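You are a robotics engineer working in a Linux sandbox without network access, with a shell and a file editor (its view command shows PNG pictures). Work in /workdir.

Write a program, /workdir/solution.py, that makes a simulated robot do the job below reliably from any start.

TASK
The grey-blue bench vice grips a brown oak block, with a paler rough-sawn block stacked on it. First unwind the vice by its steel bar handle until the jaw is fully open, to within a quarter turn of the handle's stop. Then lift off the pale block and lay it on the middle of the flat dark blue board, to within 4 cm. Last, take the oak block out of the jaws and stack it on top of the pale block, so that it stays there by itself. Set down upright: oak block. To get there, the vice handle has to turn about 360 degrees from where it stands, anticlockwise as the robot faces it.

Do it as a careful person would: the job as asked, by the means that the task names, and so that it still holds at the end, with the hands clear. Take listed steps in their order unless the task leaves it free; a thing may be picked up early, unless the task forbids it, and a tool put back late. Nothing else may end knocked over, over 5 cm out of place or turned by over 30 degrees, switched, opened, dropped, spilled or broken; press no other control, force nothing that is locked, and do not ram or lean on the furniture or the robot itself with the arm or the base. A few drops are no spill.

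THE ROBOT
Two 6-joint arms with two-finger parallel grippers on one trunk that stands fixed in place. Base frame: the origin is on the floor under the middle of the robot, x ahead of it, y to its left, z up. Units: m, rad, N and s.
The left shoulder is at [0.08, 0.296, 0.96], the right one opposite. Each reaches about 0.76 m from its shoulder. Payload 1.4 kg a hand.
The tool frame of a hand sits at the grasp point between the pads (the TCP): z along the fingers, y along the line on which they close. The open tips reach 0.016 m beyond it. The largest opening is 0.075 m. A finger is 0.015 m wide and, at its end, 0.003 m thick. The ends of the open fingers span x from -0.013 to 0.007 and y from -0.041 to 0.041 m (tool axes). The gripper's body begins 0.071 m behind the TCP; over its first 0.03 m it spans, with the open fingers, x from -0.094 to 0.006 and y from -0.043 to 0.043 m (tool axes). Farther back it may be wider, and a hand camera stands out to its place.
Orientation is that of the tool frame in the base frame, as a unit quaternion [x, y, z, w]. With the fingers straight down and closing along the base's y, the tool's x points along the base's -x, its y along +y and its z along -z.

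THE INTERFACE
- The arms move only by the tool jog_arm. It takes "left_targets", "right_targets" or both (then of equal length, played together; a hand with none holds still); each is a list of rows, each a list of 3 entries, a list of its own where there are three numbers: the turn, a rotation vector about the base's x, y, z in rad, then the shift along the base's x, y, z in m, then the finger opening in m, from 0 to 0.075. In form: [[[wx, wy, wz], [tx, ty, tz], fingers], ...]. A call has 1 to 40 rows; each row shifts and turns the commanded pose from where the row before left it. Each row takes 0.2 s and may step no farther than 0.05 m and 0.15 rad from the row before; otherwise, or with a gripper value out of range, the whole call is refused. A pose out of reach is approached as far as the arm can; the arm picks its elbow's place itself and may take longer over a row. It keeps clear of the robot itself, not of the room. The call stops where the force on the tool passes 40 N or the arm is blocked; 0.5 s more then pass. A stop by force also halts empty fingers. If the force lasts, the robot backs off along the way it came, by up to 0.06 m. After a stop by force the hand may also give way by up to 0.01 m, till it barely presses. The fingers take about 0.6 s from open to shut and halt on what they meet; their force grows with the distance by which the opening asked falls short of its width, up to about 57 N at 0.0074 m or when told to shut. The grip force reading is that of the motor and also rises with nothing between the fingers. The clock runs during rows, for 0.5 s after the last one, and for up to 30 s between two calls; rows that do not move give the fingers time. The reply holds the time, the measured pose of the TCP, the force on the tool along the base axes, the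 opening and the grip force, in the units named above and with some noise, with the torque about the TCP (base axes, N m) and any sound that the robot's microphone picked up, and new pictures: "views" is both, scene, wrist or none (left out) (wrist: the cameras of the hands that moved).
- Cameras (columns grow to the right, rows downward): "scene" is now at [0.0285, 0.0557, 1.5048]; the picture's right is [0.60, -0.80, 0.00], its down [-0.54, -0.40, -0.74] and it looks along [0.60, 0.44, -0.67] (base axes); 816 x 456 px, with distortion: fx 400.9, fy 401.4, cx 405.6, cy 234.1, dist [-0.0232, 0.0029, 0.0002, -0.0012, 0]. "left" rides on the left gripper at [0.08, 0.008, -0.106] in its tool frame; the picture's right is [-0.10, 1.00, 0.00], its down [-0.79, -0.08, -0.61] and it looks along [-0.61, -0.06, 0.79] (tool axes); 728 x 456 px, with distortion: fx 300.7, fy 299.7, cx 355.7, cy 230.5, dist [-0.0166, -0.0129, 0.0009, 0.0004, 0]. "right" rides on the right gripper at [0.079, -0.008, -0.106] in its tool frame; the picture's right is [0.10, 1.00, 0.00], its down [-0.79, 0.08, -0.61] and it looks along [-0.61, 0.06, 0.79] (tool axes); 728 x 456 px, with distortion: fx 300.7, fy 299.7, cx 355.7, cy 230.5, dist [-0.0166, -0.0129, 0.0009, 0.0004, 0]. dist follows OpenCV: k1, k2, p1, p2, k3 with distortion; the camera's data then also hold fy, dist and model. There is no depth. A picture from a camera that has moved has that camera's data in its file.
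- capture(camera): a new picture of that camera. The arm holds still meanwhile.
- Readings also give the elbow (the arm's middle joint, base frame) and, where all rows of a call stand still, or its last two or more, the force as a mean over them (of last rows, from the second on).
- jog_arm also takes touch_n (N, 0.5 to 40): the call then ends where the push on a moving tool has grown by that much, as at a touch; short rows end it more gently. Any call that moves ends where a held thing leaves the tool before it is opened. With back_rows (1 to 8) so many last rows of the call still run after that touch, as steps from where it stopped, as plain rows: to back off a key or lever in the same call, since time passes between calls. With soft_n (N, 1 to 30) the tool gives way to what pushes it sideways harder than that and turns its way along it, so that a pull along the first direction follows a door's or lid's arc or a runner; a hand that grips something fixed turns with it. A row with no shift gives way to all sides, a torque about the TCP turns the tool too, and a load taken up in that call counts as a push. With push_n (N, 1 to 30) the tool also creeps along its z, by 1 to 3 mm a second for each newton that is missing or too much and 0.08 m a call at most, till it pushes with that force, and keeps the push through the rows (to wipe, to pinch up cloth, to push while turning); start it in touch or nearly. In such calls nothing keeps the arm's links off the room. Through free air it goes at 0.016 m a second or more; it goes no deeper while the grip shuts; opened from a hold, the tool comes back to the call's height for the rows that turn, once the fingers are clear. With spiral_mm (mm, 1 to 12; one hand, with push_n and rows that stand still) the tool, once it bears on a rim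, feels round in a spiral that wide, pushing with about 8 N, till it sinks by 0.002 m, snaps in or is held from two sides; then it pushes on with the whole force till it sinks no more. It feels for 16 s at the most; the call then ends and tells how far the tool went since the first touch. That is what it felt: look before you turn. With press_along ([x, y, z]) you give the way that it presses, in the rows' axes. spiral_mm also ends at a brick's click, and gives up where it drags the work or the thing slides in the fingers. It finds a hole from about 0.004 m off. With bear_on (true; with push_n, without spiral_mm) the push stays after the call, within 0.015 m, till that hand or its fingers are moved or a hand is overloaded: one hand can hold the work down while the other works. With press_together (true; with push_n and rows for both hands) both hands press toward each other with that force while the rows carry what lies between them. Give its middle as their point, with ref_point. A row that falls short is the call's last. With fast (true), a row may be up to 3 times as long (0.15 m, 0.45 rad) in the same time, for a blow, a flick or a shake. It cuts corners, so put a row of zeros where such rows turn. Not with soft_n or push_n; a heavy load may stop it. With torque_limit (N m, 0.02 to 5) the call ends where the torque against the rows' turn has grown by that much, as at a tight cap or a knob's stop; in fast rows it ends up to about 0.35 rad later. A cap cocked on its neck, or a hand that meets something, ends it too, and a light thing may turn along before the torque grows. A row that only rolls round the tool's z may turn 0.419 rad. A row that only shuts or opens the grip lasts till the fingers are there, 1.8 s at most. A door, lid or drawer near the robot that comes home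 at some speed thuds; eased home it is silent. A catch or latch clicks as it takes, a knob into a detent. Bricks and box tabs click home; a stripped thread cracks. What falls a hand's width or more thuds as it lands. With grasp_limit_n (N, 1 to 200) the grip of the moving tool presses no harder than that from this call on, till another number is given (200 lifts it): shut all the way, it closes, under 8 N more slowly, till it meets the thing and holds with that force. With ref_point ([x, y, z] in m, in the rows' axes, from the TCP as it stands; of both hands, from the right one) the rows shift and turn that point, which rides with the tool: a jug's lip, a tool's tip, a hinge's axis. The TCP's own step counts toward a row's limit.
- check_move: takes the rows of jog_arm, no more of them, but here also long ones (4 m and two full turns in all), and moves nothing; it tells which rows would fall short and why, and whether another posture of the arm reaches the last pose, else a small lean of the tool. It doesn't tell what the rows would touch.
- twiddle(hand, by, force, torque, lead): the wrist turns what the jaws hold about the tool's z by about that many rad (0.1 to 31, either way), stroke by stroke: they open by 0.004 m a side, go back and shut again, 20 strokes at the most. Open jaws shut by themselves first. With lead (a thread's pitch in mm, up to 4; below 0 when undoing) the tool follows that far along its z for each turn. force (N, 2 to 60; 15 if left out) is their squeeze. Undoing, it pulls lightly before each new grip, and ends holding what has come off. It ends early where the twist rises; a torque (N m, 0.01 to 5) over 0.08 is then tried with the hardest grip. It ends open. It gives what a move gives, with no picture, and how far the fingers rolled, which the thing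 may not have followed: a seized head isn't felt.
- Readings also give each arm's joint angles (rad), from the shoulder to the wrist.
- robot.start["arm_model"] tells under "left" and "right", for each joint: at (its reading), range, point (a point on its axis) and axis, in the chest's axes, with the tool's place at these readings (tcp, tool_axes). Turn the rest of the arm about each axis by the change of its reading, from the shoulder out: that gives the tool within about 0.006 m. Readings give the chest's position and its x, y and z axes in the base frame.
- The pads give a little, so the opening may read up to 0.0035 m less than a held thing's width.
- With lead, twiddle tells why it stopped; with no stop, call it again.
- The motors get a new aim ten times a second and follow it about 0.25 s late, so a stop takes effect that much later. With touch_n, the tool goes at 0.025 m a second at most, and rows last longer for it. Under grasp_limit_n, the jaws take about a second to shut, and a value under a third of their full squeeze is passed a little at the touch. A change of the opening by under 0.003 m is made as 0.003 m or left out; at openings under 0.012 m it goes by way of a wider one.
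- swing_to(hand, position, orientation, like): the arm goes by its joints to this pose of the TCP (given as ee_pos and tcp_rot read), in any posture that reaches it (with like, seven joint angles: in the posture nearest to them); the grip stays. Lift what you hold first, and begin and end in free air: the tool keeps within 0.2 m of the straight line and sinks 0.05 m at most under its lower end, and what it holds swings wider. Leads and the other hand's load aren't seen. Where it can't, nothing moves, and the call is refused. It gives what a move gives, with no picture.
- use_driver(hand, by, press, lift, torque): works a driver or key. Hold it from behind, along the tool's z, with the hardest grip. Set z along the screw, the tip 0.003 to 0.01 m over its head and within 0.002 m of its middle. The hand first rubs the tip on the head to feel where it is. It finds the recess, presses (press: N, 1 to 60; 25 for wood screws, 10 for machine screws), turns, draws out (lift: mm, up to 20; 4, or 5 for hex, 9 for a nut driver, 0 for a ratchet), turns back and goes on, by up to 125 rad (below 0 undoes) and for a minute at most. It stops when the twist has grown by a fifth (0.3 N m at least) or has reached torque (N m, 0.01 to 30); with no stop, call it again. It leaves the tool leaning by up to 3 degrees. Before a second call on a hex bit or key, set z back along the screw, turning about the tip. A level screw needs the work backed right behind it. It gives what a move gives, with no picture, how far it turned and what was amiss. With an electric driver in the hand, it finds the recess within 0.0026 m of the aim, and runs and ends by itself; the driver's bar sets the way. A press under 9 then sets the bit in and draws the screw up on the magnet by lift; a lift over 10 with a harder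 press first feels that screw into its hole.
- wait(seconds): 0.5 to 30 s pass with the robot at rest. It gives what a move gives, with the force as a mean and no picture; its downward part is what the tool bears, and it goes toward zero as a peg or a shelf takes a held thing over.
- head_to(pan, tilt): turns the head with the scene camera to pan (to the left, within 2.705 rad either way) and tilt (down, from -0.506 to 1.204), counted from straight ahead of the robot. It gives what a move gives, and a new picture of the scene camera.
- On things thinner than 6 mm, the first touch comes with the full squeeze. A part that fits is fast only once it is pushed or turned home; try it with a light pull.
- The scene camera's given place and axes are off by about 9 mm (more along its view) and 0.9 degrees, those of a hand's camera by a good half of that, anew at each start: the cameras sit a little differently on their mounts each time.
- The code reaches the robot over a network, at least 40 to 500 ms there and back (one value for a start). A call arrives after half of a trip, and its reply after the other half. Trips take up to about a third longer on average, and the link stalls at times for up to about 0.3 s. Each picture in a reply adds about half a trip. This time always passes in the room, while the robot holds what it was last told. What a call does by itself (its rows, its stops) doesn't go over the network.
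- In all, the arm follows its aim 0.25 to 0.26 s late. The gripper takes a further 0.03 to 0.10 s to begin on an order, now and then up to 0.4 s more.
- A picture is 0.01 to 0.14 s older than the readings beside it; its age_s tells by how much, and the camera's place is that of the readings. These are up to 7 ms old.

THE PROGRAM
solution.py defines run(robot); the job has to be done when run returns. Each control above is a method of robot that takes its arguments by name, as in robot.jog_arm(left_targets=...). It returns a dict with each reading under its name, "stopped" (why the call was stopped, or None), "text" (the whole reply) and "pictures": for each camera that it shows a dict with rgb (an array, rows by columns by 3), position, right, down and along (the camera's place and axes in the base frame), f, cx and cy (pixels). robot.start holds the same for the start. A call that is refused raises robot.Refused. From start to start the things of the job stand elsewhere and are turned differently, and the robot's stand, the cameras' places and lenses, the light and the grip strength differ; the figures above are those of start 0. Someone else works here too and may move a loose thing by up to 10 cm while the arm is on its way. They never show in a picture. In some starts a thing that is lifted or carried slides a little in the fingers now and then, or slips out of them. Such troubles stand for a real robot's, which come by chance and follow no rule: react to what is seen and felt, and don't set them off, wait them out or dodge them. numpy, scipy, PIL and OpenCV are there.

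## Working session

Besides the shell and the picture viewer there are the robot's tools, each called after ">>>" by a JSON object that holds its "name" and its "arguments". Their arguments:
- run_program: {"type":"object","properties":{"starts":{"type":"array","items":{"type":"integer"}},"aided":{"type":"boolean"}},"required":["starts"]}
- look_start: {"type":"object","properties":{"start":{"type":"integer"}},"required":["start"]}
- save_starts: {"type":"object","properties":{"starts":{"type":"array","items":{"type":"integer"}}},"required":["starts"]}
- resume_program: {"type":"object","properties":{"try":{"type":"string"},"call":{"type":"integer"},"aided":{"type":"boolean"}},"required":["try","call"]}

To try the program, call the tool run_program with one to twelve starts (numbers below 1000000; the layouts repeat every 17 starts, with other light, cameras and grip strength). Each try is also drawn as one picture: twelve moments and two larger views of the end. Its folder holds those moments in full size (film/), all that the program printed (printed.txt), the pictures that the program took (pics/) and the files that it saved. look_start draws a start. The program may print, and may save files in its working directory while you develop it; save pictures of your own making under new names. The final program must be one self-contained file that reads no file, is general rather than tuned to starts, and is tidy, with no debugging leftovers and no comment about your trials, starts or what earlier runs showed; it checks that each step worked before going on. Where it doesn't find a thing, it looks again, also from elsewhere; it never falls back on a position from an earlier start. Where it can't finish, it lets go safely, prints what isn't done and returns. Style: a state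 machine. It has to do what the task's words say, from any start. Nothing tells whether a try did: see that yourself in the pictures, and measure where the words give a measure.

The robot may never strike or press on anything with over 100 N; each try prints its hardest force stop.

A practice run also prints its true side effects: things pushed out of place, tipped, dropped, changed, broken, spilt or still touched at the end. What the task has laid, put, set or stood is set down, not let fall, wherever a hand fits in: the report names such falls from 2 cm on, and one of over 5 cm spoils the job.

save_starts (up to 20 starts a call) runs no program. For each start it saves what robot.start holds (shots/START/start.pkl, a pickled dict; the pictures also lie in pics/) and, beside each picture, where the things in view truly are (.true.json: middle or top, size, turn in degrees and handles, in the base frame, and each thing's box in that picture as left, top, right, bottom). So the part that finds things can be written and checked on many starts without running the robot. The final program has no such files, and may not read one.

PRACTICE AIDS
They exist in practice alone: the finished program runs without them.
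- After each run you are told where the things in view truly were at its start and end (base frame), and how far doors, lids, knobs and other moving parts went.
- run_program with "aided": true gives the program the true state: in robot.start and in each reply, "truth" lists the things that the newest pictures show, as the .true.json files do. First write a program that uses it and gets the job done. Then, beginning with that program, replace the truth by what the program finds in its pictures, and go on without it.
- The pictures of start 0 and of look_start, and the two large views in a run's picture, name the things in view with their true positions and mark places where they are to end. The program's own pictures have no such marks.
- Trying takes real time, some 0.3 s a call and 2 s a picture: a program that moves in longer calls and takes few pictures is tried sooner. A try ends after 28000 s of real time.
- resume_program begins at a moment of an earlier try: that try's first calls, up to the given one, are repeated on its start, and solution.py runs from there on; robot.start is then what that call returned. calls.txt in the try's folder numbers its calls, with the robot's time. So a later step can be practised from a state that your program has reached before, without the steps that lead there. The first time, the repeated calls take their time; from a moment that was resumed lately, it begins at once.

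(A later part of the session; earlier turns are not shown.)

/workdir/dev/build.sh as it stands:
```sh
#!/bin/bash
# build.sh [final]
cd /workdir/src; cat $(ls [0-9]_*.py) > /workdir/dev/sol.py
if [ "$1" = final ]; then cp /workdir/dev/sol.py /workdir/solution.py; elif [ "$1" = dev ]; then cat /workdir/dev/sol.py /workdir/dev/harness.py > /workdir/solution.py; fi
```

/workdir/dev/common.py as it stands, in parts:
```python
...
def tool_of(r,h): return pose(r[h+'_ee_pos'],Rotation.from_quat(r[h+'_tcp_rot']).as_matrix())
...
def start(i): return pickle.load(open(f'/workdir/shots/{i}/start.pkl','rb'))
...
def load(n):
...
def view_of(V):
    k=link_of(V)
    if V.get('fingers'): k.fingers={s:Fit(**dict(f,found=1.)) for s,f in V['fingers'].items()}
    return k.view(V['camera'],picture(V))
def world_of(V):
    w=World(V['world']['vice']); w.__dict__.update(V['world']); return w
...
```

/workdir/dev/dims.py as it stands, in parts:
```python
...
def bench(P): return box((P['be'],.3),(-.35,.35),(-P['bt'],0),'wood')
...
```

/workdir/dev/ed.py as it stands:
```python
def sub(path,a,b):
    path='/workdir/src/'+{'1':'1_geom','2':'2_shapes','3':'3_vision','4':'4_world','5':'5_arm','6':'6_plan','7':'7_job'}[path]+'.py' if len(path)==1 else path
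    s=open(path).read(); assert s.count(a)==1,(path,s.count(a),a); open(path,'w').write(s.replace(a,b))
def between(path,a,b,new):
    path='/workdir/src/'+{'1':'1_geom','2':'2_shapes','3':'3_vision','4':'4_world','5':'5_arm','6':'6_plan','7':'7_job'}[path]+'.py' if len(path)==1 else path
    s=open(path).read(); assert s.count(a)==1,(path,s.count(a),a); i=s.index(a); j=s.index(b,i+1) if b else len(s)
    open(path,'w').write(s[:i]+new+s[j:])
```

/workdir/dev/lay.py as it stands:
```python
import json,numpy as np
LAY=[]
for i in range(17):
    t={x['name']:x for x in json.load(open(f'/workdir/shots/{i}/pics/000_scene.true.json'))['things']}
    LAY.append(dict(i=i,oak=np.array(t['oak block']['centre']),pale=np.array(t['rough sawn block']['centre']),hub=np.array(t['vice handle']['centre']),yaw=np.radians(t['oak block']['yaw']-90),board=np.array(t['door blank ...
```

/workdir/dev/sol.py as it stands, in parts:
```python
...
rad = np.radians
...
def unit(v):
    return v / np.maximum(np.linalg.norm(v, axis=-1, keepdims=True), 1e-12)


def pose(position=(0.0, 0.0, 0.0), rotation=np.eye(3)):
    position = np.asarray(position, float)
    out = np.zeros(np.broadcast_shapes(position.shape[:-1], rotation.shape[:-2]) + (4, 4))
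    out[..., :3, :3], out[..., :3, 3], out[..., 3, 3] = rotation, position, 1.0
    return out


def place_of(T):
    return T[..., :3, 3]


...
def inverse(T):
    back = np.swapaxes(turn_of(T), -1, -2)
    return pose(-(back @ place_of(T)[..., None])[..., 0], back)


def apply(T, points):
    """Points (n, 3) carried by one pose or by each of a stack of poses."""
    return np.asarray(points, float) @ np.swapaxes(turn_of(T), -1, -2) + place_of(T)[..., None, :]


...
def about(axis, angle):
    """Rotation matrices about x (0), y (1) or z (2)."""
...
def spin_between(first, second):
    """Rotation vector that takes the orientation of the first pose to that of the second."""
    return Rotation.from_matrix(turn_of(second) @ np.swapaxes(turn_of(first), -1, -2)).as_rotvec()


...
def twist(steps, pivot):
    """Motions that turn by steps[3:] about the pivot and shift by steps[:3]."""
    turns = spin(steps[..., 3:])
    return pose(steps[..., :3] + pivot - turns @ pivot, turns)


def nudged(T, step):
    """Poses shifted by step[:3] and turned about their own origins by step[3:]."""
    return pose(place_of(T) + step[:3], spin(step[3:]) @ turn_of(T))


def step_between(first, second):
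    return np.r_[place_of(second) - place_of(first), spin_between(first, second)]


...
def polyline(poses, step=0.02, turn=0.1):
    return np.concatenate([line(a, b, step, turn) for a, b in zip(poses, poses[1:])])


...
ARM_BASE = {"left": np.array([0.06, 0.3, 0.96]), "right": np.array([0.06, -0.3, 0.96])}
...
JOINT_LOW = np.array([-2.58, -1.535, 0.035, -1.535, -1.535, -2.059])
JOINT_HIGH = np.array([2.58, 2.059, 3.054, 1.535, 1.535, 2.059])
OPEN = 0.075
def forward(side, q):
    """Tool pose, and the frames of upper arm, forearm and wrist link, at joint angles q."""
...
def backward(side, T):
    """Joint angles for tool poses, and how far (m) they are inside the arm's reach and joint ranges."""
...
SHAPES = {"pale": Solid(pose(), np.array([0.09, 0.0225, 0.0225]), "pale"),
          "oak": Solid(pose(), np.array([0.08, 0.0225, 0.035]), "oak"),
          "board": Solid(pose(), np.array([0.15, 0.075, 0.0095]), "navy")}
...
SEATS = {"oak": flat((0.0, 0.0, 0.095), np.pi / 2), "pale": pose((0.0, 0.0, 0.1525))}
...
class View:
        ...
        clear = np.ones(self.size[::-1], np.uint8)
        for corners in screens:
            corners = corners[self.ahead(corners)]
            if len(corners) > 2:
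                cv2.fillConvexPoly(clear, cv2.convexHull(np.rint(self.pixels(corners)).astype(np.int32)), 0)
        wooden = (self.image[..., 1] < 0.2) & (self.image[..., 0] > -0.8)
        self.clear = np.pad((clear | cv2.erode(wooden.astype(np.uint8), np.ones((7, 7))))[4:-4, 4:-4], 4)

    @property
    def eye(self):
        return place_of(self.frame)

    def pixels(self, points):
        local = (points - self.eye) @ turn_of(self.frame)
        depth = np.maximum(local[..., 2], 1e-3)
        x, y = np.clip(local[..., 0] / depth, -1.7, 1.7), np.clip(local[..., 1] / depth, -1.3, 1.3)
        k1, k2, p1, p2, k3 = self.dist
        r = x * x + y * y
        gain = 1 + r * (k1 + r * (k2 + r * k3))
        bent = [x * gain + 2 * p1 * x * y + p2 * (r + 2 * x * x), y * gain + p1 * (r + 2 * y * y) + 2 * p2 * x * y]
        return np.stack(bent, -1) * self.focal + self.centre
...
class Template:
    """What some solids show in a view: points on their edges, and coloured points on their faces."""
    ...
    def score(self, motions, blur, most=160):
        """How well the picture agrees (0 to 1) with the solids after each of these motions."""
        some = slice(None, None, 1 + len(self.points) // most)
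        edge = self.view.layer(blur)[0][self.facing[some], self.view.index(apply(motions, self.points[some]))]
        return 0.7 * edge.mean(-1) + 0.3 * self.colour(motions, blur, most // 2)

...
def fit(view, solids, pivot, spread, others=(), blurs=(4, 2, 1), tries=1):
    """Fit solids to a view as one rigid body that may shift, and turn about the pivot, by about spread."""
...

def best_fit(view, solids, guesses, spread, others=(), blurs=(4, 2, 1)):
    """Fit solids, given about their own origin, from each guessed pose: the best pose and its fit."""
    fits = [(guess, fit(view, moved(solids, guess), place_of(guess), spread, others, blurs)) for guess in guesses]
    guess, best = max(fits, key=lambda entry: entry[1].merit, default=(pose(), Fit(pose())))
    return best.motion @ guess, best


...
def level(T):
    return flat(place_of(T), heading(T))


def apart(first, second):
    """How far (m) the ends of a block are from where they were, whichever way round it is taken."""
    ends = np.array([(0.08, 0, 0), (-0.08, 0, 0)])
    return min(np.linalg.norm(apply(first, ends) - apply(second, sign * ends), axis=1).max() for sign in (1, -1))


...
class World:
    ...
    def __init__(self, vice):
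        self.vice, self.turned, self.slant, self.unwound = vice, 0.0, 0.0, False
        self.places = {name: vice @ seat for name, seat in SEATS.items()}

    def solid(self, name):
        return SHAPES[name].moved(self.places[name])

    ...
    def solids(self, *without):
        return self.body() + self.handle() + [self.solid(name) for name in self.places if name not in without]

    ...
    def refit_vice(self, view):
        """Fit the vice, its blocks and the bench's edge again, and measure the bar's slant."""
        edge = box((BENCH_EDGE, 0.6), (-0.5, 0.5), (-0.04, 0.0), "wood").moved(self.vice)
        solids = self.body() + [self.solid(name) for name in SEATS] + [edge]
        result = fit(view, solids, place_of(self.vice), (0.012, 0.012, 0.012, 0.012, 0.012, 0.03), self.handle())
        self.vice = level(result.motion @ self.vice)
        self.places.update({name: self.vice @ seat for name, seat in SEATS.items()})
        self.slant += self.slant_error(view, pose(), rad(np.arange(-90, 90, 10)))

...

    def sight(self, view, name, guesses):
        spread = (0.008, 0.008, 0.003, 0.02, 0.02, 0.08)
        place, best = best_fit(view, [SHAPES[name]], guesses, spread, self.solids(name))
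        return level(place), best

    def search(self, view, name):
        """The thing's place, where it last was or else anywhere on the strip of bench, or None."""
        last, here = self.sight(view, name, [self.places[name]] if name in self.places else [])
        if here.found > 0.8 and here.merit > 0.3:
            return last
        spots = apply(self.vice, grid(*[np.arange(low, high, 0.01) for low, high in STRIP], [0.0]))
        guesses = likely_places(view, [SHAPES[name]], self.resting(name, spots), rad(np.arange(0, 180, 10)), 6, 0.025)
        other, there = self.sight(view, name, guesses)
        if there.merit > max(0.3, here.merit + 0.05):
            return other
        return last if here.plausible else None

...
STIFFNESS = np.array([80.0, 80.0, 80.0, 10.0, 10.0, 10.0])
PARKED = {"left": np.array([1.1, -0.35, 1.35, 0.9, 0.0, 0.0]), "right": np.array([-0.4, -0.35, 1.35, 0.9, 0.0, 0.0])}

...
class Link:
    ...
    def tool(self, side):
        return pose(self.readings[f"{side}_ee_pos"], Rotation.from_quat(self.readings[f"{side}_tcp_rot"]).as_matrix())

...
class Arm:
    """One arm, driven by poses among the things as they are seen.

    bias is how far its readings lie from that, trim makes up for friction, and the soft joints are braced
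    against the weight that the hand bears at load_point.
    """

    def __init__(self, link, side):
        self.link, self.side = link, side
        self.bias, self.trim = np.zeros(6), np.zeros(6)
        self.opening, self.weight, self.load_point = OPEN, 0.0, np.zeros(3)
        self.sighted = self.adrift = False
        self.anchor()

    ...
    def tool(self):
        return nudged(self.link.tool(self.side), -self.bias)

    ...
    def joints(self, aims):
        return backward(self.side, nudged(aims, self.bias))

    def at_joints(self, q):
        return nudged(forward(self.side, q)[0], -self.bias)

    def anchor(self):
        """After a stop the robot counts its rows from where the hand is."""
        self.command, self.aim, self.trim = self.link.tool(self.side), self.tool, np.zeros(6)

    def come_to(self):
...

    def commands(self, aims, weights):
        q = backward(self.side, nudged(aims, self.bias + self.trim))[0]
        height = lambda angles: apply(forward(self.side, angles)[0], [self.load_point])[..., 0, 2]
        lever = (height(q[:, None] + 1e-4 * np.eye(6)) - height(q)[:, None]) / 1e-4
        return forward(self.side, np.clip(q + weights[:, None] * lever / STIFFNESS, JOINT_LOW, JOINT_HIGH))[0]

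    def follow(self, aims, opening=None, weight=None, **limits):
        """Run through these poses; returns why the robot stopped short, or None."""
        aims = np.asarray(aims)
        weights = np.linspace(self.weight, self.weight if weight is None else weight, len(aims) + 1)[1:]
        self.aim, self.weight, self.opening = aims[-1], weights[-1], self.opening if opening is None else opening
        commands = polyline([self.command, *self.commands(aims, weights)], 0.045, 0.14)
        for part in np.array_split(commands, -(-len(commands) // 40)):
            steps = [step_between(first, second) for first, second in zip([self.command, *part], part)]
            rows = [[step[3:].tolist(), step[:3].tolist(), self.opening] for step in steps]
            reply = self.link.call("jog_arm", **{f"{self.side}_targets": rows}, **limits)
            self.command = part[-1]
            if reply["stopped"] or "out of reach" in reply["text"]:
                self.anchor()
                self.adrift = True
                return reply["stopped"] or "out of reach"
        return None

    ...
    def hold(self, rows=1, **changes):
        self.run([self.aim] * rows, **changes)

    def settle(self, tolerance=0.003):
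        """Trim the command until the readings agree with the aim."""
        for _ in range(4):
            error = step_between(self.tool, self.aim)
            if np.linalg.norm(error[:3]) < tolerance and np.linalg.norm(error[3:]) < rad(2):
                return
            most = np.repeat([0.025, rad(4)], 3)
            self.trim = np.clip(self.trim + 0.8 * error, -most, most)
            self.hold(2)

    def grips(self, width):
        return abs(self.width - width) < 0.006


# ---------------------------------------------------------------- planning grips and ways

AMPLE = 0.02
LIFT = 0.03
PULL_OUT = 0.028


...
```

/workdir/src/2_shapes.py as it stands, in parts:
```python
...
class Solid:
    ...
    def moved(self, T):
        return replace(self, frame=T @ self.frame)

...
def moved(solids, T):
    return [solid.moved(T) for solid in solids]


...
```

```bash
cd /workdir && cat > dev/fric.py <<'E'
import sys; sys.path.insert(0,'/workdir/dev')
from common import *
from scipy.optimize import least_squares
segs=[]
for run in sys.argv[1:]:
    L=load(run); s=start(int(L['dir'].split('start')[-1]))
    cmd={h:tool_of(s,h) for h in ARM_BASE}; ok={h:True for h in ARM_BASE}; path={h:[cmd[h]] for h in ARM_BASE}; meas={h:[] for h in ARM_BASE}
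    for control,a,r in L['calls']:
        if control!='jog_arm': continue
        h='left' if 'left_targets' in a else 'right'
        if not ok[h]: continue
        if r['stopped'] or 'out of reach' in r['text']: ok[h]=False; continue
        for w,t,o in a[h+'_targets']: cmd[h]=nudged(cmd[h],np.r_[t,w]); path[h].append(cmd[h])
        if r[h+'_width']>.07: meas[h].append((len(path[h])-1,tool_of(r,h),np.r_[r[h+'_ft_force'],r[h+'_moment']],r[h+'_joint angles']))
    segs+=[(run,h,np.array(path[h]),meas[h]) for h in ARM_BASE if len(meas[h])>8]
def res(x,seg,f,g):
    run,h,P,M=seg; Q=backward(h,nudged(P,x))[0]; q=Q[0].copy(); out=[]
    for k in range(len(Q)): q=np.clip(q,Q[k]-f,Q[k]+f); out.append(q)
    q=np.array(out)[[m[0] for m in M]]; H=lambda q:apply(forward(h,q)[0],[(-.04,0,-.12)])[...,0,2]; lever=(H(q[:,None]+1e-4*np.eye(6))-H(q)[:,None])/1e-4
    T=forward(h,q-g*lever/STIFFNESS)[0]; R_=np.array([m[1] for m in M])
    return np.c_[place_of(T)-place_of(R_),.15*spin_between(R_,T)]*1000
F=np.array([0.0045,0.011,0.0095,0.008,0.009,0.005])
for seg in segs:
    o=f'{seg[0]} {seg[1]} n={len(seg[3])}'
    r0=least_squares(lambda x:res(x,seg,0*F,0).ravel(),np.zeros(6),loss='soft_l1',f_scale=3); r1=least_squares(lambda x:res(x,seg,F,0).ravel(),np.zeros(6),loss='soft_l1',f_scale=3)
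    r2=least_squares(lambda x:np.r_[res(x[:6],seg,abs(x[6:12]),x[12]).ravel(),(x[6:12]-F)*300],np.r_[np.zeros(6),F,0],loss='soft_l1',f_scale=3,x_scale=np.r_[np.full(12,.01),1])
    sd=lambda r:np.sqrt((r[:6*len(seg[3])].reshape(-1,6)[:,:3]**2).mean(0)).round(1)
    print(o,'none',sd(r0.fun),'play',sd(r1.fun),'own',sd(r2.fun),'f',(abs(r2.x[6:12])*1000).round(),'g',r2.x[12].round(1),'off',(r2.x[:3]*1000).round())
E
python dev/fric.py 6 7_1 7_3 7_14 7_15 7_7
```

```text
6 left n=24 none [1.8 0.8 2.7] play [1.  1.3 2.7] own [0.9 1.  1.9] f [3. 7. 6. 6. 4. 4.] g -0.1 off [-0. -1. -2.]
6 right n=17 none [1.4 1.2 3.6] play [1.8 1.  1.5] own [1.  0.8 1. ] f [1. 9. 6. 9. 1. 5.] g -0.4 off [-1.  0. -3.]
7_1 left n=25 none [ 8.2 10.4 15.6] play [ 7.1  9.1 13.8] own [ 6.8  7.3 12.1] f [13. 19.  7.  9.  7.  5.] g 0.5 off [-4.  6.  7.]
7_1 right n=17 none [1.1 1.4 3.9] play [1.8 1.5 2.2] own [1.1 1.1 1.4] f [ 1.  5.  2. 13. 12.  3.] g 0.0 off [ 1. -2. -2.]
7_3 left n=26 none [4.9 8.1 7.5] play [4.8 7.  5.8] own [4.8 6.2 5.4] f [ 8. 14. 11. 11.  8.  5.] g -0.4 off [-4.  2. -3.]
7_3 right n=17 none [1.3 1.4 4.6] play [0.8 0.6 3. ] own [0.8 0.6 1.4] f [4. 9. 2. 7. 8. 3.] g 0.1 off [-1.  0. -0.]
7_14 left n=24 none [1.6 1.4 3.2] play [1.5 1.3 2. ] own [1.1 1.2 1.5] f [2. 9. 5. 5. 5. 3.] g 0.2 off [ 2. -0. -1.]
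7_14 right n=18 none [1.  1.3 4.3] play [0.7 0.6 2.1] own [0.4 0.6 0.9] f [ 6. 10.  4.  7. 12.  4.] g 0.2 off [-1.  0. -0.]
7_15 left n=27 none [4.3 4.6 5.4] play [3.7 4.2 3.9] own [3.7 4.  2.4] f [ 6. 13.  5.  0.  8.  3.] g -0.1 off [-1.  0.  1.]
7_15 right n=18 none [1.3 1.1 4.4] play [1.1 1.7 2.2] own [0.9 1.  1.6] f [ 1. 14.  8.  5.  4.  3.] g -0.7 off [-0. -0. -5.]
7_7 left n=16 none [11.9 13.6 10.1] play [11.6 13.3  7.6] own [11.1 11.5  7.6] f [ 9. 11.  2.  4.  3.  4.] g 0.0 off [-2.  3.  0.]
7_7 right n=19 none [1.7 0.7 4. ] play [1.4 0.9 2. ] own [1.  0.7 1.3] f [3. 9. 3. 7. 4. 5.] g -0.2 off [-1.  0. -3.]
```

```bash
cd /workdir && python dev/show.py 7_1 36 200 | grep -v -e '^ fit' -e truth | cut -c1-170
```

```text
 #36 pick/travel r n=22 t=108.4 p=[0.501 0.027 1.095] e=[-1 -2 8] [0 -1 0] w=0.074 F=[-1.5, -1.4, 0.9] m=95
 #37 capture pick
 #38 capture pick/take_bearings
 #39 pick/move r n=1 t=110.3 p=[0.499 0.027 1.088] e=[-1 1 -1] [0 0 0] w=0.074 F=[1.2, 1.2, 0.1] m=101
 #40 pick/grip/move r n=10 t=113.0 p=[0.562 0.088 1.061] e=[-2 -1 5] [0 -1 0] w=0.074 F=[-10.1, -8.3, -4.1] m=43
 #41 grip/settle/hold r n=2 t=114.0 p=[0.564 0.090 1.058] e=[0 1 1] [0 0 0] w=0.074 F=[-5.7, -4.8, -2.8] m=43
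 #42 pick/grip/hold r n=1 t=115.8 p=[0.564 0.09 1.058] e=[1 1 1] [0 0 0] w=0.044 F=[-4.5, -3.6, -0.3] m=43
 #43 pick/hold r n=4 t=117.3 p=[0.564 0.090 1.059] e=[1 1 2] [0 0 0] w=0.044 F=[-4.1, -3.7, -2.2] m=43
 #44 pick/move r n=6 t=119.2 p=[0.564 0.089 1.092] e=[0 0 5] [0 -1 0] w=0.044 F=[-7.9, -4.9, -5.7] m=29
 #45 pick/settle/hold r n=2 t=120.3 p=[0.564 0.089 1.090] e=[0 0 4] [0 0 0] w=0.044 F=[1.0, 0.4, 0.9] m=29
 -> CARRY cpu=0.5 turned=379 slant=359 lbias=[-4 20 -6][0 0 0] rbias=[-4 20 -6][0.4 1.6 2.7]
== CARRY
 #46 carry r n=25 t=126.2 p=[0.423 0.253 0.960] e=[4 2 6] [0 0 0] w=0.044 F=[0.2, 0.7, 0.0] m=47
 #47 carry/settle/hold r n=2 t=127.3 p=[0.421 0.251 0.949] e=[1 0 -5] [0 0 0] w=0.044 F=[-1.7, -4.0, -1.3] m=47
 #48 carry/settle/hold r n=2 t=128.4 p=[0.420 0.252 0.95] e=[0 0 -5] [0 0 0] w=0.044 F=[-0.9, -0.8, -2.0] m=47
 #49 carry/settle/hold r n=2 t=129.5 p=[0.421 0.252 0.950] e=[1 1 -4] [0 0 0] w=0.044 F=[5.1, 6.9, -1.5] m=47
 #50 carry/settle/hold r n=2 t=130.6 p=[0.420 0.252 0.949] e=[0 0 -6] [0 0 0] w=0.044 F=[3.1, 4.8, -2.5] m=47
 #51 capture carry
 #52 capture carry
 -> PLACE cpu=0.4 turned=379 slant=359 lbias=[-4 20 -6][0 0 0] rbias=[-4 20 -6][0.4 1.6 2.7]
== PLACE
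 #53 place/move r n=2 t=132.4 p=[0.422 0.248 0.955] e=[-5 0 -2] [0 0 0] w=0.044 F=[-8.3, -9.3, -2.8] m=41
 #54 place/settle/hold r n=2 t=133.5 p=[0.426 0.249 0.965] e=[0 1 8] [1 -1 0] w=0.044 F=[-4.4, -4.7, -2.6] m=41
 #55 place/settle/hold r n=2 t=134.7 p=[0.426 0.248 0.960] e=[-1 0 3] [0 0 0] w=0.044 F=[1.9, 2.1, -1.8] m=41
 #56 place/settle/hold r n=2 t=135.8 p=[0.426 0.248 0.956] e=[0 0 -1] [0 0 0] w=0.044 F=[-5.5, -5.7, -1.6] m=41
 #57 place/move r n=7 t=137.9 p=[0.428 0.249 0.934] e=[1 1 7] [0 0 0] w=0.044 F=[-0.7, 1.1, 0.4] m=48
 #58 place/set_down/hold r n=5 t=139.6 p=[0.428 0.249 0.932] e=[1 1 6] [0 0 0] w=0.044 F=[4.9, 6.4, 1.7] m=48
 #59 place/set_down/move r n=3 t=140.8 p=[0.428 0.25 0.931] e=[1 2 13] [1 -1 0] w=0.044 F=[-1.2, -0.5, 3.4] m=49
 #60 capture place
 #61 capture place
 #62 place/let_go r n=2 t=142.6 p=[0.426 0.251 0.933] e=[-2 2 1] [0 0 1] w=0.044 F=[0.1, 0.1, -1.2] m=48
 #63 place/let_go/hold r n=1 t=143.7 p=[0.427 0.251 0.933] e=[-1 1 1] [0 0 0] w=0.074 F=[0.5, -0.6, -0.3] m=48
 #64 place/let_go/move r n=10 t=146.4 p=[0.408 0.166 0.957] e=[1 3 -6] [-1 0 0] w=0.074 F=[4.8, 5.7, -0.9] m=117
 -> ASSESS cpu=0.2 turned=379 slant=359 lbias=[-4 20 -6][0 0 0] rbias=[-4 20 -6][0.4 1.6 2.7]
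== ASSESS
 #65 assess/park/travel r n=28 t=154.2 p=[0.359 -0.440 1.275] e=[4 2 -2] [0 0 0] w=0.074 F=[2.1, 1.6, -0.3] m=77
 #66 capture assess
 -> PICK cpu=5.3 turned=379 slant=359 lbias=[-4 20 -6][0 0 0] rbias=[-4 20 -6][0.4 1.6 2.7]
 MOVE pale left lay d=0.000 h=0.011 pitch=40 goal=[0.657 0.487 0.941] y12
== PICK
 #67 pick/travel l n=19 t=164.2 p=[0.415 0.24 0.991] e=[-2 2 2] [0 0 0] w=0.075 F=[-4.6, 3.3, -1.6] m=13
 #68 capture pick
 #69 capture pick/take_bearings
 #70 pick/move l n=2 t=166.4 p=[0.415 0.240 0.986] e=[-2 1 -3] [0 1 0] w=0.075 F=[-4.9, 2.4, -2.1] m=13
 #71 pick/settle/hold l n=2 t=167.5 p=[0.417 0.239 0.988] e=[-1 1 -1] [0 0 0] w=0.075 F=[-0.9, 1.5, -2.6] m=13
 #72 pick/grip/move l n=9 t=169.9 p=[0.438 0.304 0.933] e=[2 -1 1] [0 0 0] w=0.075 F=[3.6, -2.2, 0.3] m=82
 #73 pick/grip/hold l n=1 t=171.5 p=[0.436 0.304 0.932] e=[0 -1 0] [1 0 0] w=0.044 F=[1.2, -1.0, -0.3] m=82
 #74 pick/hold l n=4 t=173.0 p=[0.438 0.305 0.933] e=[2 0 2] [0 -1 0] w=0.044 F=[5.8, -3.6, 0.4] m=82
 #75 pick/move l n=6 t=174.9 p=[0.438 0.304 0.960] e=[2 -1 -2] [1 0 0] w=0.044 F=[0.5, -0.1, -4.1] m=67
 -> CARRY cpu=2.1 turned=379 slant=359 lbias=[6 19 6][-1 -4.4 2] rbias=[-4 20 -6][0.4 1.6 2.7]
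== CARRY
 #76 carry l n=26 t=181.0 p=[0.659 0.484 0.994] e=[2 -3 12] [1 -2 0] w=0.044 F=[-9.7, -4.8, -3.8] m=22
 #77 carry/settle/hold l n=2 t=182.1 p=[0.657 0.487 0.983] e=[0 0 1] [0 0 0] w=0.044 F=[-8.2, -3.8, -3.7] m=22
 #78 capture carry
 #79 capture carry
 -> PLACE cpu=0.5 turned=379 slant=359 lbias=[6 19 6][-1 -4.4 2] rbias=[-4 20 -6][0.4 1.6 2.7]
== PLACE
 #80 place/move l n=2 t=183.9 p=[0.657 0.494 0.987] e=[1 -1 3] [0 -1 0] w=0.044 F=[-4.7, -2.4, -3.2] m=19
 #81 place/settle/hold l n=2 t=185.1 p=[0.655 0.494 0.984] e=[0 0 1] [0 0 0] w=0.044 F=[-8.5, -3.9, -4.6] m=19
 #82 place/move l n=7 t=187.1 p=[0.661 0.498 0.959] e=[6 4 5] [0 0 0] w=0.044 F=[10.3, 4.6, 4.3] m=30
 #83 place/set_down/hold l n=5 t=188.8 p=[0.661 0.498 0.958] e=[5 3 4] [0 -1 0] w=0.044 F=[7.9, 2.2, 4.8] m=30
 #84 place/set_down/move l n=3 t=190.1 p=[0.661 0.497 0.957] e=[5 3 11] [1 -2 0] w=0.044 F=[5.9, 1.7, 4.2] m=33
 #85 capture place
 #86 capture place
 #87 place/hold l n=4 t=192.3 p=[0.661 0.497 0.959] e=[6 3 13] [1 -2 0] w=0.044 F=[-0.5, -0.9, -0.4] m=33
 #88 place/move l n=4 t=193.8 p=[0.655 0.496 0.964] e=[-1 1 -2] [0 0 0] w=0.044 F=[-7.7, -4.1, -4.0] m=26
 #89 place/move l n=3 t=195.1 p=[0.650 0.494 0.970] e=[0 3 -17] [-1 2 0] w=0.044 F=[11.4, 4.2, -1.2] m=31
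 #90 place/settle/hold l n=2 t=196.2 p=[0.650 0.493 0.983] e=[0 1 -3] [0 0 0] w=0.044 F=[7.5, 2.0, -0.5] m=31
 #91 place/settle/hold l n=2 t=197.2 p=[0.649 0.492 0.985] e=[0 1 -1] [0 0 0] w=0.044 F=[7.7, 2.8, -1.3] m=31
 #92 place/move l n=7 t=199.3 p=[0.650 0.493 0.960] e=[0 1 4] [0 0 0] w=0.044 F=[6.0, 2.8, -1.2] m=43
 #93 place/set_down/hold l n=5 t=201.0 p=[0.648 0.492 0.959] e=[-1 1 2] [0 0 0] w=0.044 F=[-7.5, -1.9, -2.3] m=43
 #94 place/set_down/move l n=3 t=202.3 p=[0.648 0.492 0.958] e=[-1 0 9] [0 0 0] w=0.044 F=[4.6, 3.0, 3.8] m=46
 #95 capture place
 #96 capture place
 #97 place/let_go l n=2 t=204.1 p=[0.648 0.493 0.958] e=[-1 1 0] [0 0 0] w=0.044 F=[0.9, 0.4, 1.4] m=44
 #98 place/let_go/hold l n=1 t=205.4 p=[0.648 0.493 0.958] e=[-1 1 0] [0 0 0] w=0.074 F=[-1.0, -1.0, -1.2] m=44
 #99 place/let_go/move l n=9 t=207.9 p=[0.584 0.476 1.012] e=[4 1 -2] [0 0 0] w=0.074 F=[6.3, 2.4, 1.3] m=81
 -> ASSESS cpu=0.5 turned=379 slant=359 lbias=[6 19 6][-1 -4.4 2] rbias=[-4 20 -6][0.4 1.6 2.7]
== ASSESS
 #100 assess/park/travel l n=20 t=214.1 p=[0.200 0.566 1.261] e=[3 4 -3] [0 0 -1] w=0.074 F=[0.6, 1.1, 3.8] m=77
 #101 capture assess
 -> PICK cpu=2.3 turned=379 slant=359 lbias=[6 19 6][-1 -4.4 2] rbias=[-4 20 -6][0.4 1.6 2.7]
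 MOVE oak left stack d=0.053 h=0.004 pitch=45 goal=[0.658 0.490 0.999] y12
== PICK
 #102 pick/travel l n=21 t=220.1 p=[0.495 0.224 1.061] e=[-2 3 4] [0 0 1] w=0.074 F=[-4.2, 0.1, -1.4] m=89
 #103 capture pick
 #104 capture pick/take_bearings
 #105 pick/move l n=2 t=222.2 p=[0.500 0.227 1.062] e=[-1 3 2] [0 -1 0] w=0.074 F=[-8.1, -0.3, -5.1] m=73
 #106 pick/settle/hold l n=2 t=223.3 p=[0.501 0.224 1.060] e=[1 1 0] [0 0 0] w=0.074 F=[-4.6, 0.3, -2.1] m=73
 #107 pick/grip/move l n=9 t=225.8 p=[0.535 0.186 1.015] e=[-8 6 15] [0 0 1] w=0.074 F=[-6.9, 2.8, 4.1] m=81
 #108 grip/settle/hold l n=2 t=226.8 p=[0.536 0.187 1.012] e=[-6 6 12] [0 0 1] w=0.074 F=[-10.6, 4.5, 6.0] m=81
 #109 grip/settle/hold l n=2 t=227.9 p=[0.538 0.186 1.01] e=[-4 6 9] [0 0 1] w=0.074 F=[-12.4, 6.8, 9.5] m=81
 #110 grip/settle/hold l n=2 t=229.0 p=[0.538 0.187 1.009] e=[-4 7 9] [0 1 1] w=0.074 F=[-17.0, 7.3, 8.7] m=81
 #111 grip/settle/hold l n=2 t=230.1 p=[0.539 0.187 1.009] e=[-4 6 9] [0 1 1] w=0.074 F=[-17.8, 9.6, 9.9] m=81
 #112 pick/grip/hold l n=1 t=231.7 p=[0.539 0.187 1.007] e=[-3 7 7] [1 1 1] w=0.045 F=[-17.3, 8.2, 9.5] m=81
 #113 pick/move l n=4 t=233.2 p=[0.538 0.189 1.005] e=[14 -5 8] [-1 -2 0] w=0.044 F=[-3.7, 6.4, 11.9] m=98
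 #114 pick/settle/hold l n=2 t=234.3 p=[0.537 0.189 1.005] e=[13 -4 8] [-1 -3 -1] w=0.044 F=[-0.7, 5.3, 10.3] m=98
 #115 pick/settle/hold l n=2 t=235.4 p=[0.536 0.189 1.006] e=[12 -4 9] [-1 -3 -1] w=0.044 F=[2.2, 4.5, 8.9] m=98
 #116 pick/settle/hold l n=2 t=236.4 p=[0.535 0.189 1.006] e=[11 -5 9] [0 -4 -1] w=0.044 F=[5.2, 3.3, 7.1] m=98
 #117 pick/settle/hold l n=2 t=237.5 p=[0.531 0.189 1.006] e=[7 -4 9] [0 -5 -1] w=0.044 F=[5.7, 1.7, 6.5] m=98
 #118 pick/let_go l n=3 t=238.8 p=[0.533 0.191 1.008] e=[1 2 2] [0 0 0] w=0.044 F=[4.9, -0.4, 0.3] m=106
 #119 pick/let_go/hold l n=1 t=239.9 p=[0.533 0.191 1.008] e=[1 2 2] [0 0 0] w=0.074 F=[2.7, -0.2, 0.7] m=106
 #120 pick/grip/move l n=2 t=241.0 p=[0.534 0.186 1.007] e=[-5 8 10] [0 0 1] w=0.074 F=[-10.2, 2.2, -1.6] m=85
 #121 grip/settle/hold l n=2 t=242.1 p=[0.535 0.185 1.007] e=[-5 7 10] [0 0 1] w=0.074 F=[-9.1, 4.6, 3.1] m=85
 #122 grip/settle/hold l n=2 t=243.2 p=[0.535 0.184 1.006] e=[-5 7 9] [0 0 1] w=0.074 F=[-11.3, 6.2, 7.6] m=85
 #123 grip/settle/hold l n=2 t=244.2 p=[0.536 0.184 1.005] e=[-4 6 8] [0 1 1] w=0.074 F=[-15.7, 8.7, 7.5] m=85
 #124 grip/settle/hold l n=2 t=245.3 p=[0.536 0.184 1.005] e=[-3 6 8] [0 1 1] w=0.074 F=[-17.8, 10.5, 9.2] m=85
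 #125 pick/grip/hold l n=1 t=246.9 p=[0.537 0.184 1.002] e=[-2 7 5] [1 1 1] w=0.045 F=[-12.8, 10.0, 12.0] m=85
 #126 pick/hold l n=4 t=248.4 p=[0.538 0.185 1.003] e=[-1 7 6] [1 1 1] w=0.045 F=[-17.6, 8.9, 5.1] m=85
 #127 pick/move l n=6 t=250.3 p=[0.538 0.185 1.006] e=[-2 7 -21] [1 3 1] w=0.044 F=[-13.5, 8.7, -3.4] m=68
 #128 pick/settle/hold l n=2 t=251.4 p=[0.538 0.185 1.007] e=[-2 7 -20] [1 3 1] w=0.044 F=[-6.7, 8.1, -4.3] m=68
 #129 pick/settle/hold l n=2 t=252.4 p=[0.538 0.185 1.009] e=[-1 7 -18] [1 3 1] w=0.044 F=[-8.1, 6.5, -8.0] m=68
 #130 pick/settle/hold l n=2 t=253.5 p=[0.538 0.184 1.013] e=[-1 6 -14] [1 4 1] w=0.044 F=[-9.8, 4.7, -10.7] m=68
 #131 pick/settle/hold l n=2 t=254.6 p=[0.538 0.184 1.014] e=[-1 6 -13] [1 5 1] w=0.044 F=[-9.6, 4.8, -12.7] m=68
 -> CARRY cpu=0.7 turned=379 slant=359 lbias=[1 3 9][-3.3 -0.6 1.3] rbias=[-4 20 -6][0.4 1.6 2.7]
== CARRY
 #132 carry l n=31 t=261.7 p=[0.621 0.451 1.045] e=[15 -28 12] [-4 -2 -5] w=0.044 F=[1.2, 0.1, -2.9] m=9
 #133 carry/settle/hold l n=2 t=262.8 p=[0.615 0.475 1.035] e=[9 -4 3] [-1 -1 -1] w=0.044 F=[8.5, 2.2, -0.2] m=9
 #134 carry/settle/hold l n=2 t=263.9 p=[0.607 0.478 1.038] e=[1 -1 5] [0 0 0] w=0.044 F=[10.2, 4.3, 2.0] m=9
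 #135 carry/settle/hold l n=2 t=264.9 p=[0.606 0.479 1.033] e=[-1 0 0] [0 0 0] w=0.044 F=[7.3, 1.9, -0.4] m=9
 #136 capture carry
 #137 capture carry
 -> PLACE cpu=0.4 turned=379 slant=359 lbias=[1 3 9][-3.3 -0.6 1.3] rbias=[-4 20 -6][0.4 1.6 2.7]
== PLACE
 #138 place/move l n=4 t=267.2 p=[0.589 0.503 1.029] e=[1 2 -2] [0 0 0] w=0.044 F=[14.1, 5.6, 2.9] m=22
 #139 place/settle/hold l n=2 t=268.2 p=[0.588 0.503 1.031] e=[0 1 0] [0 0 0] w=0.044 F=[14.0, 6.0, 2.7] m=22
 #140 place/move l n=7 t=270.3 p=[0.588 0.502 1.013] e=[-1 1 11] [1 -1 0] w=0.044 F=[10.6, 4.2, 2.7] m=38
 #141 place/set_down/hold l n=5 t=272.0 p=[0.587 0.503 1.011] e=[-1 2 9] [1 -1 0] w=0.044 F=[6.3, 1.6, 1.6] m=38
 #142 place/set_down/move l n=3 t=273.3 p=[0.587 0.503 1.010] e=[-1 2 17] [1 -2 0] w=0.044 F=[6.2, 1.6, 4.3] m=42
 #143 capture place
 #144 capture place
 #145 place/let_go l n=2 t=275.1 p=[0.586 0.503 1.010] e=[-1 0 0] [0 0 0] w=0.044 F=[-3.5, -2.2, -2.8] m=42
 #146 place/let_go/hold l n=1 t=276.2 p=[0.586 0.503 1.010] e=[-1 0 0] [0 0 0] w=0.074 F=[-3.3, -2.8, -3.1] m=42
 #147 place/let_go/move l n=9 t=278.6 p=[0.530 0.490 1.065] e=[5 2 -3] [0 0 0] w=0.074 F=[5.1, 1.9, 2.4] m=57
 -> ASSESS cpu=0.2 turned=379 slant=359 lbias=[1 3 9][-3.3 -0.6 1.3] rbias=[-4 20 -6][0.4 1.6 2.7]
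== ASSESS
 #148 assess/park/travel l n=19 t=284.7 p=[0.204 0.579 1.258] e=[2 1 -4] [-1 0 0] w=0.074 F=[2.3, -1.1, -1.9] m=77
 #149 capture assess
The vice is open, the pale block lies on the board and the oak block stands on it.
 -> END cpu=1.9 turned=379 slant=359 lbias=[1 3 9][-3.3 -0.6 1.3] rbias=[-4 20 -6][0.4 1.6 2.7]
 STATES SUR UNW UNW UNW ASS PIC CAR PLA ASS PIC CAR PLA ASS PIC CAR PLA ASS | troubles: [] | undone: []
```

```bash
cd /workdir && cat > /tmp/e.py <<'E'
import sys; sys.path.insert(0,'/workdir/dev')
from ed import *
# ---- arm
sub('5','''PARKED =''','''FRICTION = np.array([0.003, 0.009, 0.005, 0.007, 0.006, 0.004])
PARKED =''')
sub('5','''    bias is how far its readings lie from that, trim makes up for friction, and the soft joints are braced
    against the weight that the hand bears at load_point.
''','''    bias is how far its readings lie from that. The soft joints are commanded ahead by lead to overcome their
    friction, and braced against the weight that the hand bears at load_point; trim takes out what error remains.
''')
sub('5','''        self.bias, self.trim = np.zeros(6), np.zeros(6)
        self.opening, self.weight, self.load_point = OPEN, 0.0, np.zeros(3)
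''','''        self.bias, self.opening, self.weight, self.load_point = np.zeros(6), OPEN, 0.0, np.zeros(3)
''')
sub('5','''        self.command, self.aim, self.trim = self.link.tool(self.side), self.tool, np.zeros(6)
''','''        self.command, self.aim = self.link.tool(self.side), self.tool
        self.lead, self.trim = np.zeros(6), np.zeros(6)
''')
between('5','    def commands(self','        commands = polyline','''    def lead_on(self, step):
        self.lead = np.clip(self.lead + 3.0 * step, -FRICTION, FRICTION)
        return self.lead

    def commands(self, aims, weights):
        leads = [self.lead_on(step) for step in np.diff(self.joints(np.array([self.aim, *aims]))[0], axis=0)]
        q = backward(self.side, nudged(aims, self.bias + self.trim))[0] + leads
        height = lambda angles: apply(forward(self.side, angles)[0], [self.load_point])[..., 0, 2]
        lever = (height(q[:, None] + 1e-4 * np.eye(6)) - height(q)[:, None]) / 1e-4
        return forward(self.side, np.clip(q + weights[:, None] * lever / STIFFNESS, JOINT_LOW, JOINT_HIGH))[0]

    def follow(self, aims, opening=None, weight=None, **limits):
        """Run through these poses; returns why the robot stopped short, or None."""
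        aims = np.asarray(aims)
        weights = np.linspace(self.weight, self.weight if weight is None else weight, len(aims) + 1)[1:]
        commands = polyline([self.command, *self.commands(aims, weights)], 0.045, 0.14)
        self.aim, self.weight, self.opening = aims[-1], weights[-1], self.opening if opening is None else opening
@@''')
sub('5','''@@        commands = polyline([self.command, *self.commands(aims, weights)], 0.045, 0.14)
''','')
between('5','    def settle(self','    def grips','''    def settle(self, tolerance=0.003):
        """Trim the command until the readings agree with the aim, or something holds the hand back."""
        wanted = self.joints(self.aim)[0]
        for _ in range(3):
            error = step_between(self.tool, self.at_joints(wanted))
            if np.linalg.norm(error[:3]) < tolerance and np.linalg.norm(error[3:]) < rad(1.5):
                return
            if -unit(error[:3]) @ self.link.readings[f"{self.side}_ft_force"] > 12.0:
                return
            most = np.repeat([0.018, rad(3)], 3)
            self.trim = np.clip(self.trim + 0.7 * error, -most, most)
            self.lead_on((wanted - self.joints(self.tool)[0]) / 2)
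            self.hold(2)

    def relax(self):
        """Take the strain out of the arm by aiming at where the hand is."""
        self.aim, self.lead, self.trim = self.tool, np.zeros(6), np.zeros(6)
        self.follow([self.aim])

''')
# ---- world
sub('4','''        self.vice, self.turned, self.slant, self.unwound = vice, 0.0, 0.0, False
''','''        self.vice, self.turned, self.first_slant, self.unwound = vice, 0.0, 0.0, False
''')
sub('4','''    def solid(self, name):''','''    @property
    def slant(self):
        return self.first_slant + self.turned

    def solid(self, name):''')
between('4','        self.slant += self.slant_error','    def sight(','''        self.see_bar(view, pose(), rad(np.arange(-90, 90, 10)))

    def see_bar(self, view, motion, errors):
        """Note by which of these angles the bar stands farther round than was thought."""
        body, handle = moved(self.body(), motion), moved(self.handle()[1:], motion)
        hub = motion @ self.hub()
        turns = hub @ pose(rotation=about(0, -errors)) @ inverse(hub)
        scores = [Template(view, moved(handle, turn), body, anywhere=True).score(pose(), 2) for turn in turns]
        if self.turned:
            self.turned += errors[np.argmax(scores)]
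        else:
            self.first_slant += errors[np.argmax(scores)]

''')
between('4','    def sight(','    def search(','''    def sight(self, view, name, guesses):
        spread = (0.008, 0.008, 0.002, 0.02, 0.02, 0.08)
        place, best = best_fit(view, [SHAPES[name]], guesses, spread, self.solids(name), tries=2)
        seated = name in SEATS and apart(place, self.vice @ SEATS[name]) < 0.008
        return self.vice @ SEATS[name] if seated else level(place), best

''')
sub('3','''def best_fit(view, solids, guesses, spread, others=(), blurs=(4, 2, 1)):''','''def best_fit(view, solids, guesses, spread, others=(), **search):''')
sub('3','place_of(guess), spread, others, blurs)) for','place_of(guess), spread, others, **search)) for')
E
python /tmp/e.py && bash dev/build.sh && sed -i 's/w=World(V\[.world.\]\[.vice.\]); w.__dict__.update(V\[.world.\]); return w/w=World(V["world"]["vice"]); d=dict(V["world"])\n    if "slant" in d: d["first_slant"]=d.pop("slant")-d["turned"]\n    w.__dict__.update(d); return w/' dev/common.py && cat > dev/bench_run.py <<'E'
import sys; sys.path.insert(0,'/workdir/dev')
from common import *
rng=np.random.default_rng(1); last=None; errs=[]; t0=time.time()
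for run,i,M,fo in pickle.load(open('/workdir/dev/bench.pkl','rb')):
    if run!=last: L=load(run); last=run
    V=L['views'][i]
    if V['state']!='PICK': continue
    v=view_of(V); F=[f for f in L['fits'] if f['view']==i][0]; w=world_of(V); name=V['move']['name']; w.turned=2*np.pi; w.first_slant=0
    for n in SEATS:
        if apart(w.places[n],w.vice@SEATS[n])<.008: w.places[n]=w.vice@SEATS[n]
    G=M@F['solids'][0]['frame']@pose((-.0325,0,-.0075))@inverse(w.vice); p=F['pivot']; read=tool_of(V['readings'],V['camera']); P=[]; Q=[]; o=[]
    grip=V['move']['start']@V['move']['held']
    for k in range(5):
        D=twist(rng.normal(size=6)*([.01]*3+[.04]*3),p)@G
        f=fit(v,moved(w.solids(),D),p,[.012]*3+[.05]*3,(),(10,5,2),12); E=f.motion@D
        place,near=best_fit(v,[SHAPES[name]],[E@w.places[name]],(.004,.004,.003,.02,.02,.03),moved(w.solids(name),E),tries=4)
        P.append(place_of(E@grip)); Q.append(place_of(E@level(inverse(E)@place)@inverse(w.places[name])@grip)); o.append(f'{f.found:.2f}/{near.found:.2f}')
    P=np.array(P)*1000; Q=np.array(Q)*1000; e=np.linalg.norm(Q-np.median(Q,0),axis=1); errs+=list(e)
    print(run,i,name,*o,'whole',np.linalg.norm(P-np.median(P,0),axis=1).max().round(1),'block',e.max().round(1),'diff',(np.median(Q,0)-np.median(P,0)).round(),flush=True)
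print(np.percentile(errs,[50,90,95,100]),(time.time()-t0)/len(errs))
E
python dev/bench_run.py
```

```text
6 6 pale 0.79/0.92 0.79/0.92 0.77/0.92 0.79/0.92 0.77/0.92 whole 0.1 block 0.0 diff [1. 1. 0.]
6 10 pale 0.56/0.59 0.56/0.59 0.57/0.60 0.45/0.58 0.56/0.59 whole 36.1 block 31.4 diff [1. 7. 1.]
6 12 pale 0.94/0.86 0.94/0.86 0.94/0.86 0.94/0.86 0.94/0.86 whole 0.0 block 0.0 diff [-0. -0. -1.]
6 16 oak 0.70/0.96 0.69/0.96 0.70/0.96 0.70/0.96 0.70/0.96 whole 0.7 block 0.2 diff [-1.  1.  0.]
7_1 7 pale 0.82/0.91 0.78/0.91 0.78/0.91 0.79/0.91 0.79/0.91 whole 0.5 block 0.2 diff [1. 1. 0.]
7_1 14 pale 0.78/0.84 0.75/0.82 0.78/0.82 0.75/0.82 0.78/0.82 whole 0.1 block 0.1 diff [0. 0. 1.]
7_1 23 oak 0.76/0.94 0.75/0.95 0.76/0.94 0.75/0.94 0.75/0.94 whole 0.2 block 0.1 diff [-0.  1.  0.]
7_3 7 pale 0.87/0.84 0.87/0.83 0.86/0.84 0.86/0.84 0.85/0.84 whole 0.2 block 0.0 diff [-3. -3.  0.]
7_3 14 pale 0.68/0.77 0.68/0.77 0.69/0.77 0.69/0.77 0.68/0.77 whole 0.1 block 0.0 diff [-4. -1.  1.]
7_3 21 oak 0.60/1.00 0.60/1.00 0.58/1.00 0.61/1.00 0.61/1.00 whole 2.8 block 0.4 diff [-4.  4.  0.]
7_7 7 pale 0.67/0.81 0.65/0.81 0.66/0.81 0.65/0.81 0.65/0.81 whole 0.6 block 0.0 diff [-2. -2.  1.]
7_7 14 oak 0.70/0.88 0.68/0.88 0.68/0.88 0.68/0.88 0.68/0.88 whole 0.3 block 0.2 diff [-0.  0. -0.]
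7_7 17 oak 0.70/0.92 0.61/0.88 0.70/0.92 0.69/0.92 0.69/0.93 whole 4.9 block 0.6 diff [ 0. -0. -1.]
7_7 32 oak 0.59/0.85 0.59/0.84 0.68/0.84 0.58/0.84 0.67/0.85 whole 3.0 block 0.9 diff [-1.  2. -1.]
7_14 7 pale 0.69/0.78 0.69/0.78 0.69/0.78 0.69/0.78 0.69/0.78 whole 0.1 block 0.0 diff [ 0. -0.  0.]
7_14 14 pale 0.63/0.83 0.61/0.83 0.63/0.83 0.63/0.83 0.63/0.83 whole 1.4 block 0.0 diff [0. 0. 0.]
7_14 21 oak 0.69/0.76 0.69/0.76 0.69/0.76 0.69/0.76 0.69/0.76 whole 0.3 block 0.0 diff [-1.  1.  0.]
7_15 7 pale 0.60/0.89 0.63/0.94 0.62/0.89 0.72/0.90 0.68/0.92 whole 4.1 block 1.8 diff [-3. -3. -1.]
7_15 14 pale 0.71/0.92 0.71/0.93 0.71/0.92 0.71/0.92 0.71/0.92 whole 0.1 block 0.0 diff [ 1.  0. -1.]
7_15 20 pale 0.60/0.91 0.71/0.93 0.70/0.93 0.70/0.94 0.71/0.93 whole 6.8 block 0.8 diff [ 0.  0. -0.]
7_15 27 oak 0.67/0.98 0.60/0.95 0.61/0.95 0.56/0.98 0.60/0.96 whole 5.4 block 0.7 diff [-4.  3.  0.]
7_15 33 oak 0.63/0.98 0.66/0.98 0.62/0.99 0.62/0.99 0.64/0.98 whole 2.2 block 0.3 diff [-1.  1. -0.]
[ 0.027  0.535  0.778 31.371] 1.8994819446043534
```

```bash
cd /workdir && grep -h -A0 '!!' runs/00[67]*/printed.txt | sed 's/[0-9.-]\+/N/g' | cut -c1-200 | sort | uniq -c | sort -rn | head -12; grep -h ' unwind r\| unwind l' runs/00[67]*/printed.txt | sed 's/.*w=/w=/' | head -20
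```

```text
    304 N
    269       !! None ['stops so far: N, the hardest at N N']
     16       !! stopped in row N (left hand): the force on the tool passed its limit at N N (the readings are from after the stop); the commanded pose is now the measured one ['stops so far: N, the hardest a
     10       !! None ['right hand out of reach, approached as far as the arm can: row N (row N: the arm would meet the other arm; short by N m and N rad)']
      6       !! stopped in row N (right hand): the torque grew by the amount asked; the commanded pose is now the measured one ['stopped in row N (right hand): the torque grew by the amount asked; the comman
      2       !! stopped in row N (left hand): the arm was blocked (hand on something outside); the commanded pose is now the measured one ['stops so far: N, the hardest at N N', 'stopped in row N (left hand)
      1       !! stopped in row N (left hand): the arm was blocked; the commanded pose is now the measured one ['stops so far: N, the hardest at N N', 'stopped in row N (left hand): the arm was blocked; the c
      1       !! None ['left hand out of reach, approached as far as the arm can: row N (row N: the arm would meet the other arm; short by N m and N rad)']
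w=0.0256 g=56.9 F=[-5.0, -2.3, 4.1] M=[-0.01, 0.25, 0.22] m=30
w=0.0253 g=56.9 F=[-5.6, -2.1, 4.8] M=[0.14, 0.4, 0.07] m=27
w=0.025 g=56.0 F=[-0.2, 0.1, 0.0] M=[0.07, 0.21, 0.23] m=27
w=0.0257 g=53.2 F=[4.7, 1.6, 1.9] M=[0.23, 0.03, -0.02] m=30
w=0.0254 g=52.6 F=[7.3, 3.2, -1.7] M=[0.66, -0.23, -0.14] m=25
w=0.0256 g=53.0 F=[0.4, 0.6, 1.6] M=[0.11, 0.22, 0.13] m=26
w=0.0258 g=56.9 F=[-0.1, 0.4, 1.0] M=[0.17, 0.07, 0.05] m=41
w=0.0254 g=57.2 F=[2.2, 1.5, -1.4] M=[0.8, -0.2, -0.07] m=41
w=0.0254 g=57.0 F=[-1.4, -1.1, 0.3] M=[0.08, 0.18, 0.11] m=42
w=0.0256 g=54.2 F=[-2.7, -1.2, 3.6] M=[-0.08, 0.36, 0.06] m=32
w=0.0252 g=54.0 F=[-0.9, -0.4, 4.5] M=[0.31, 0.33, 0.04] m=30
w=0.0256 g=53.8 F=[-1.1, 0.0, 1.4] M=[0.22, 0.08, 0.34] m=30
w=0.0258 g=54.2 F=[-4.1, -2.6, 0.3] M=[0.83, -0.54, 0.06] m=36
w=0.0255 g=53.9 F=[-2.3, -1.3, 0.1] M=[0.79, -0.23, -0.14] m=37
w=0.0251 g=53.8 F=[-1.6, -0.7, 0.3] M=[0.02, 0.26, 0.09] m=36
w=0.0257 g=56.9 F=[-5.2, 1.3, 3.2] M=[0.23, -0.05, 0.25] m=18
w=0.0256 g=57.1 F=[-6.0, -5.7, 2.2] M=[0.19, 0.02, 0.07] m=38
w=0.0252 g=56.6 F=[-7.6, -9.2, 4.4] M=[0.0, 0.41, 0.15] m=37
w=0.0256 g=57.2 F=[-0.5, 0.2, 0.5] M=[-0.35, 0.67, -0.23] m=38
```

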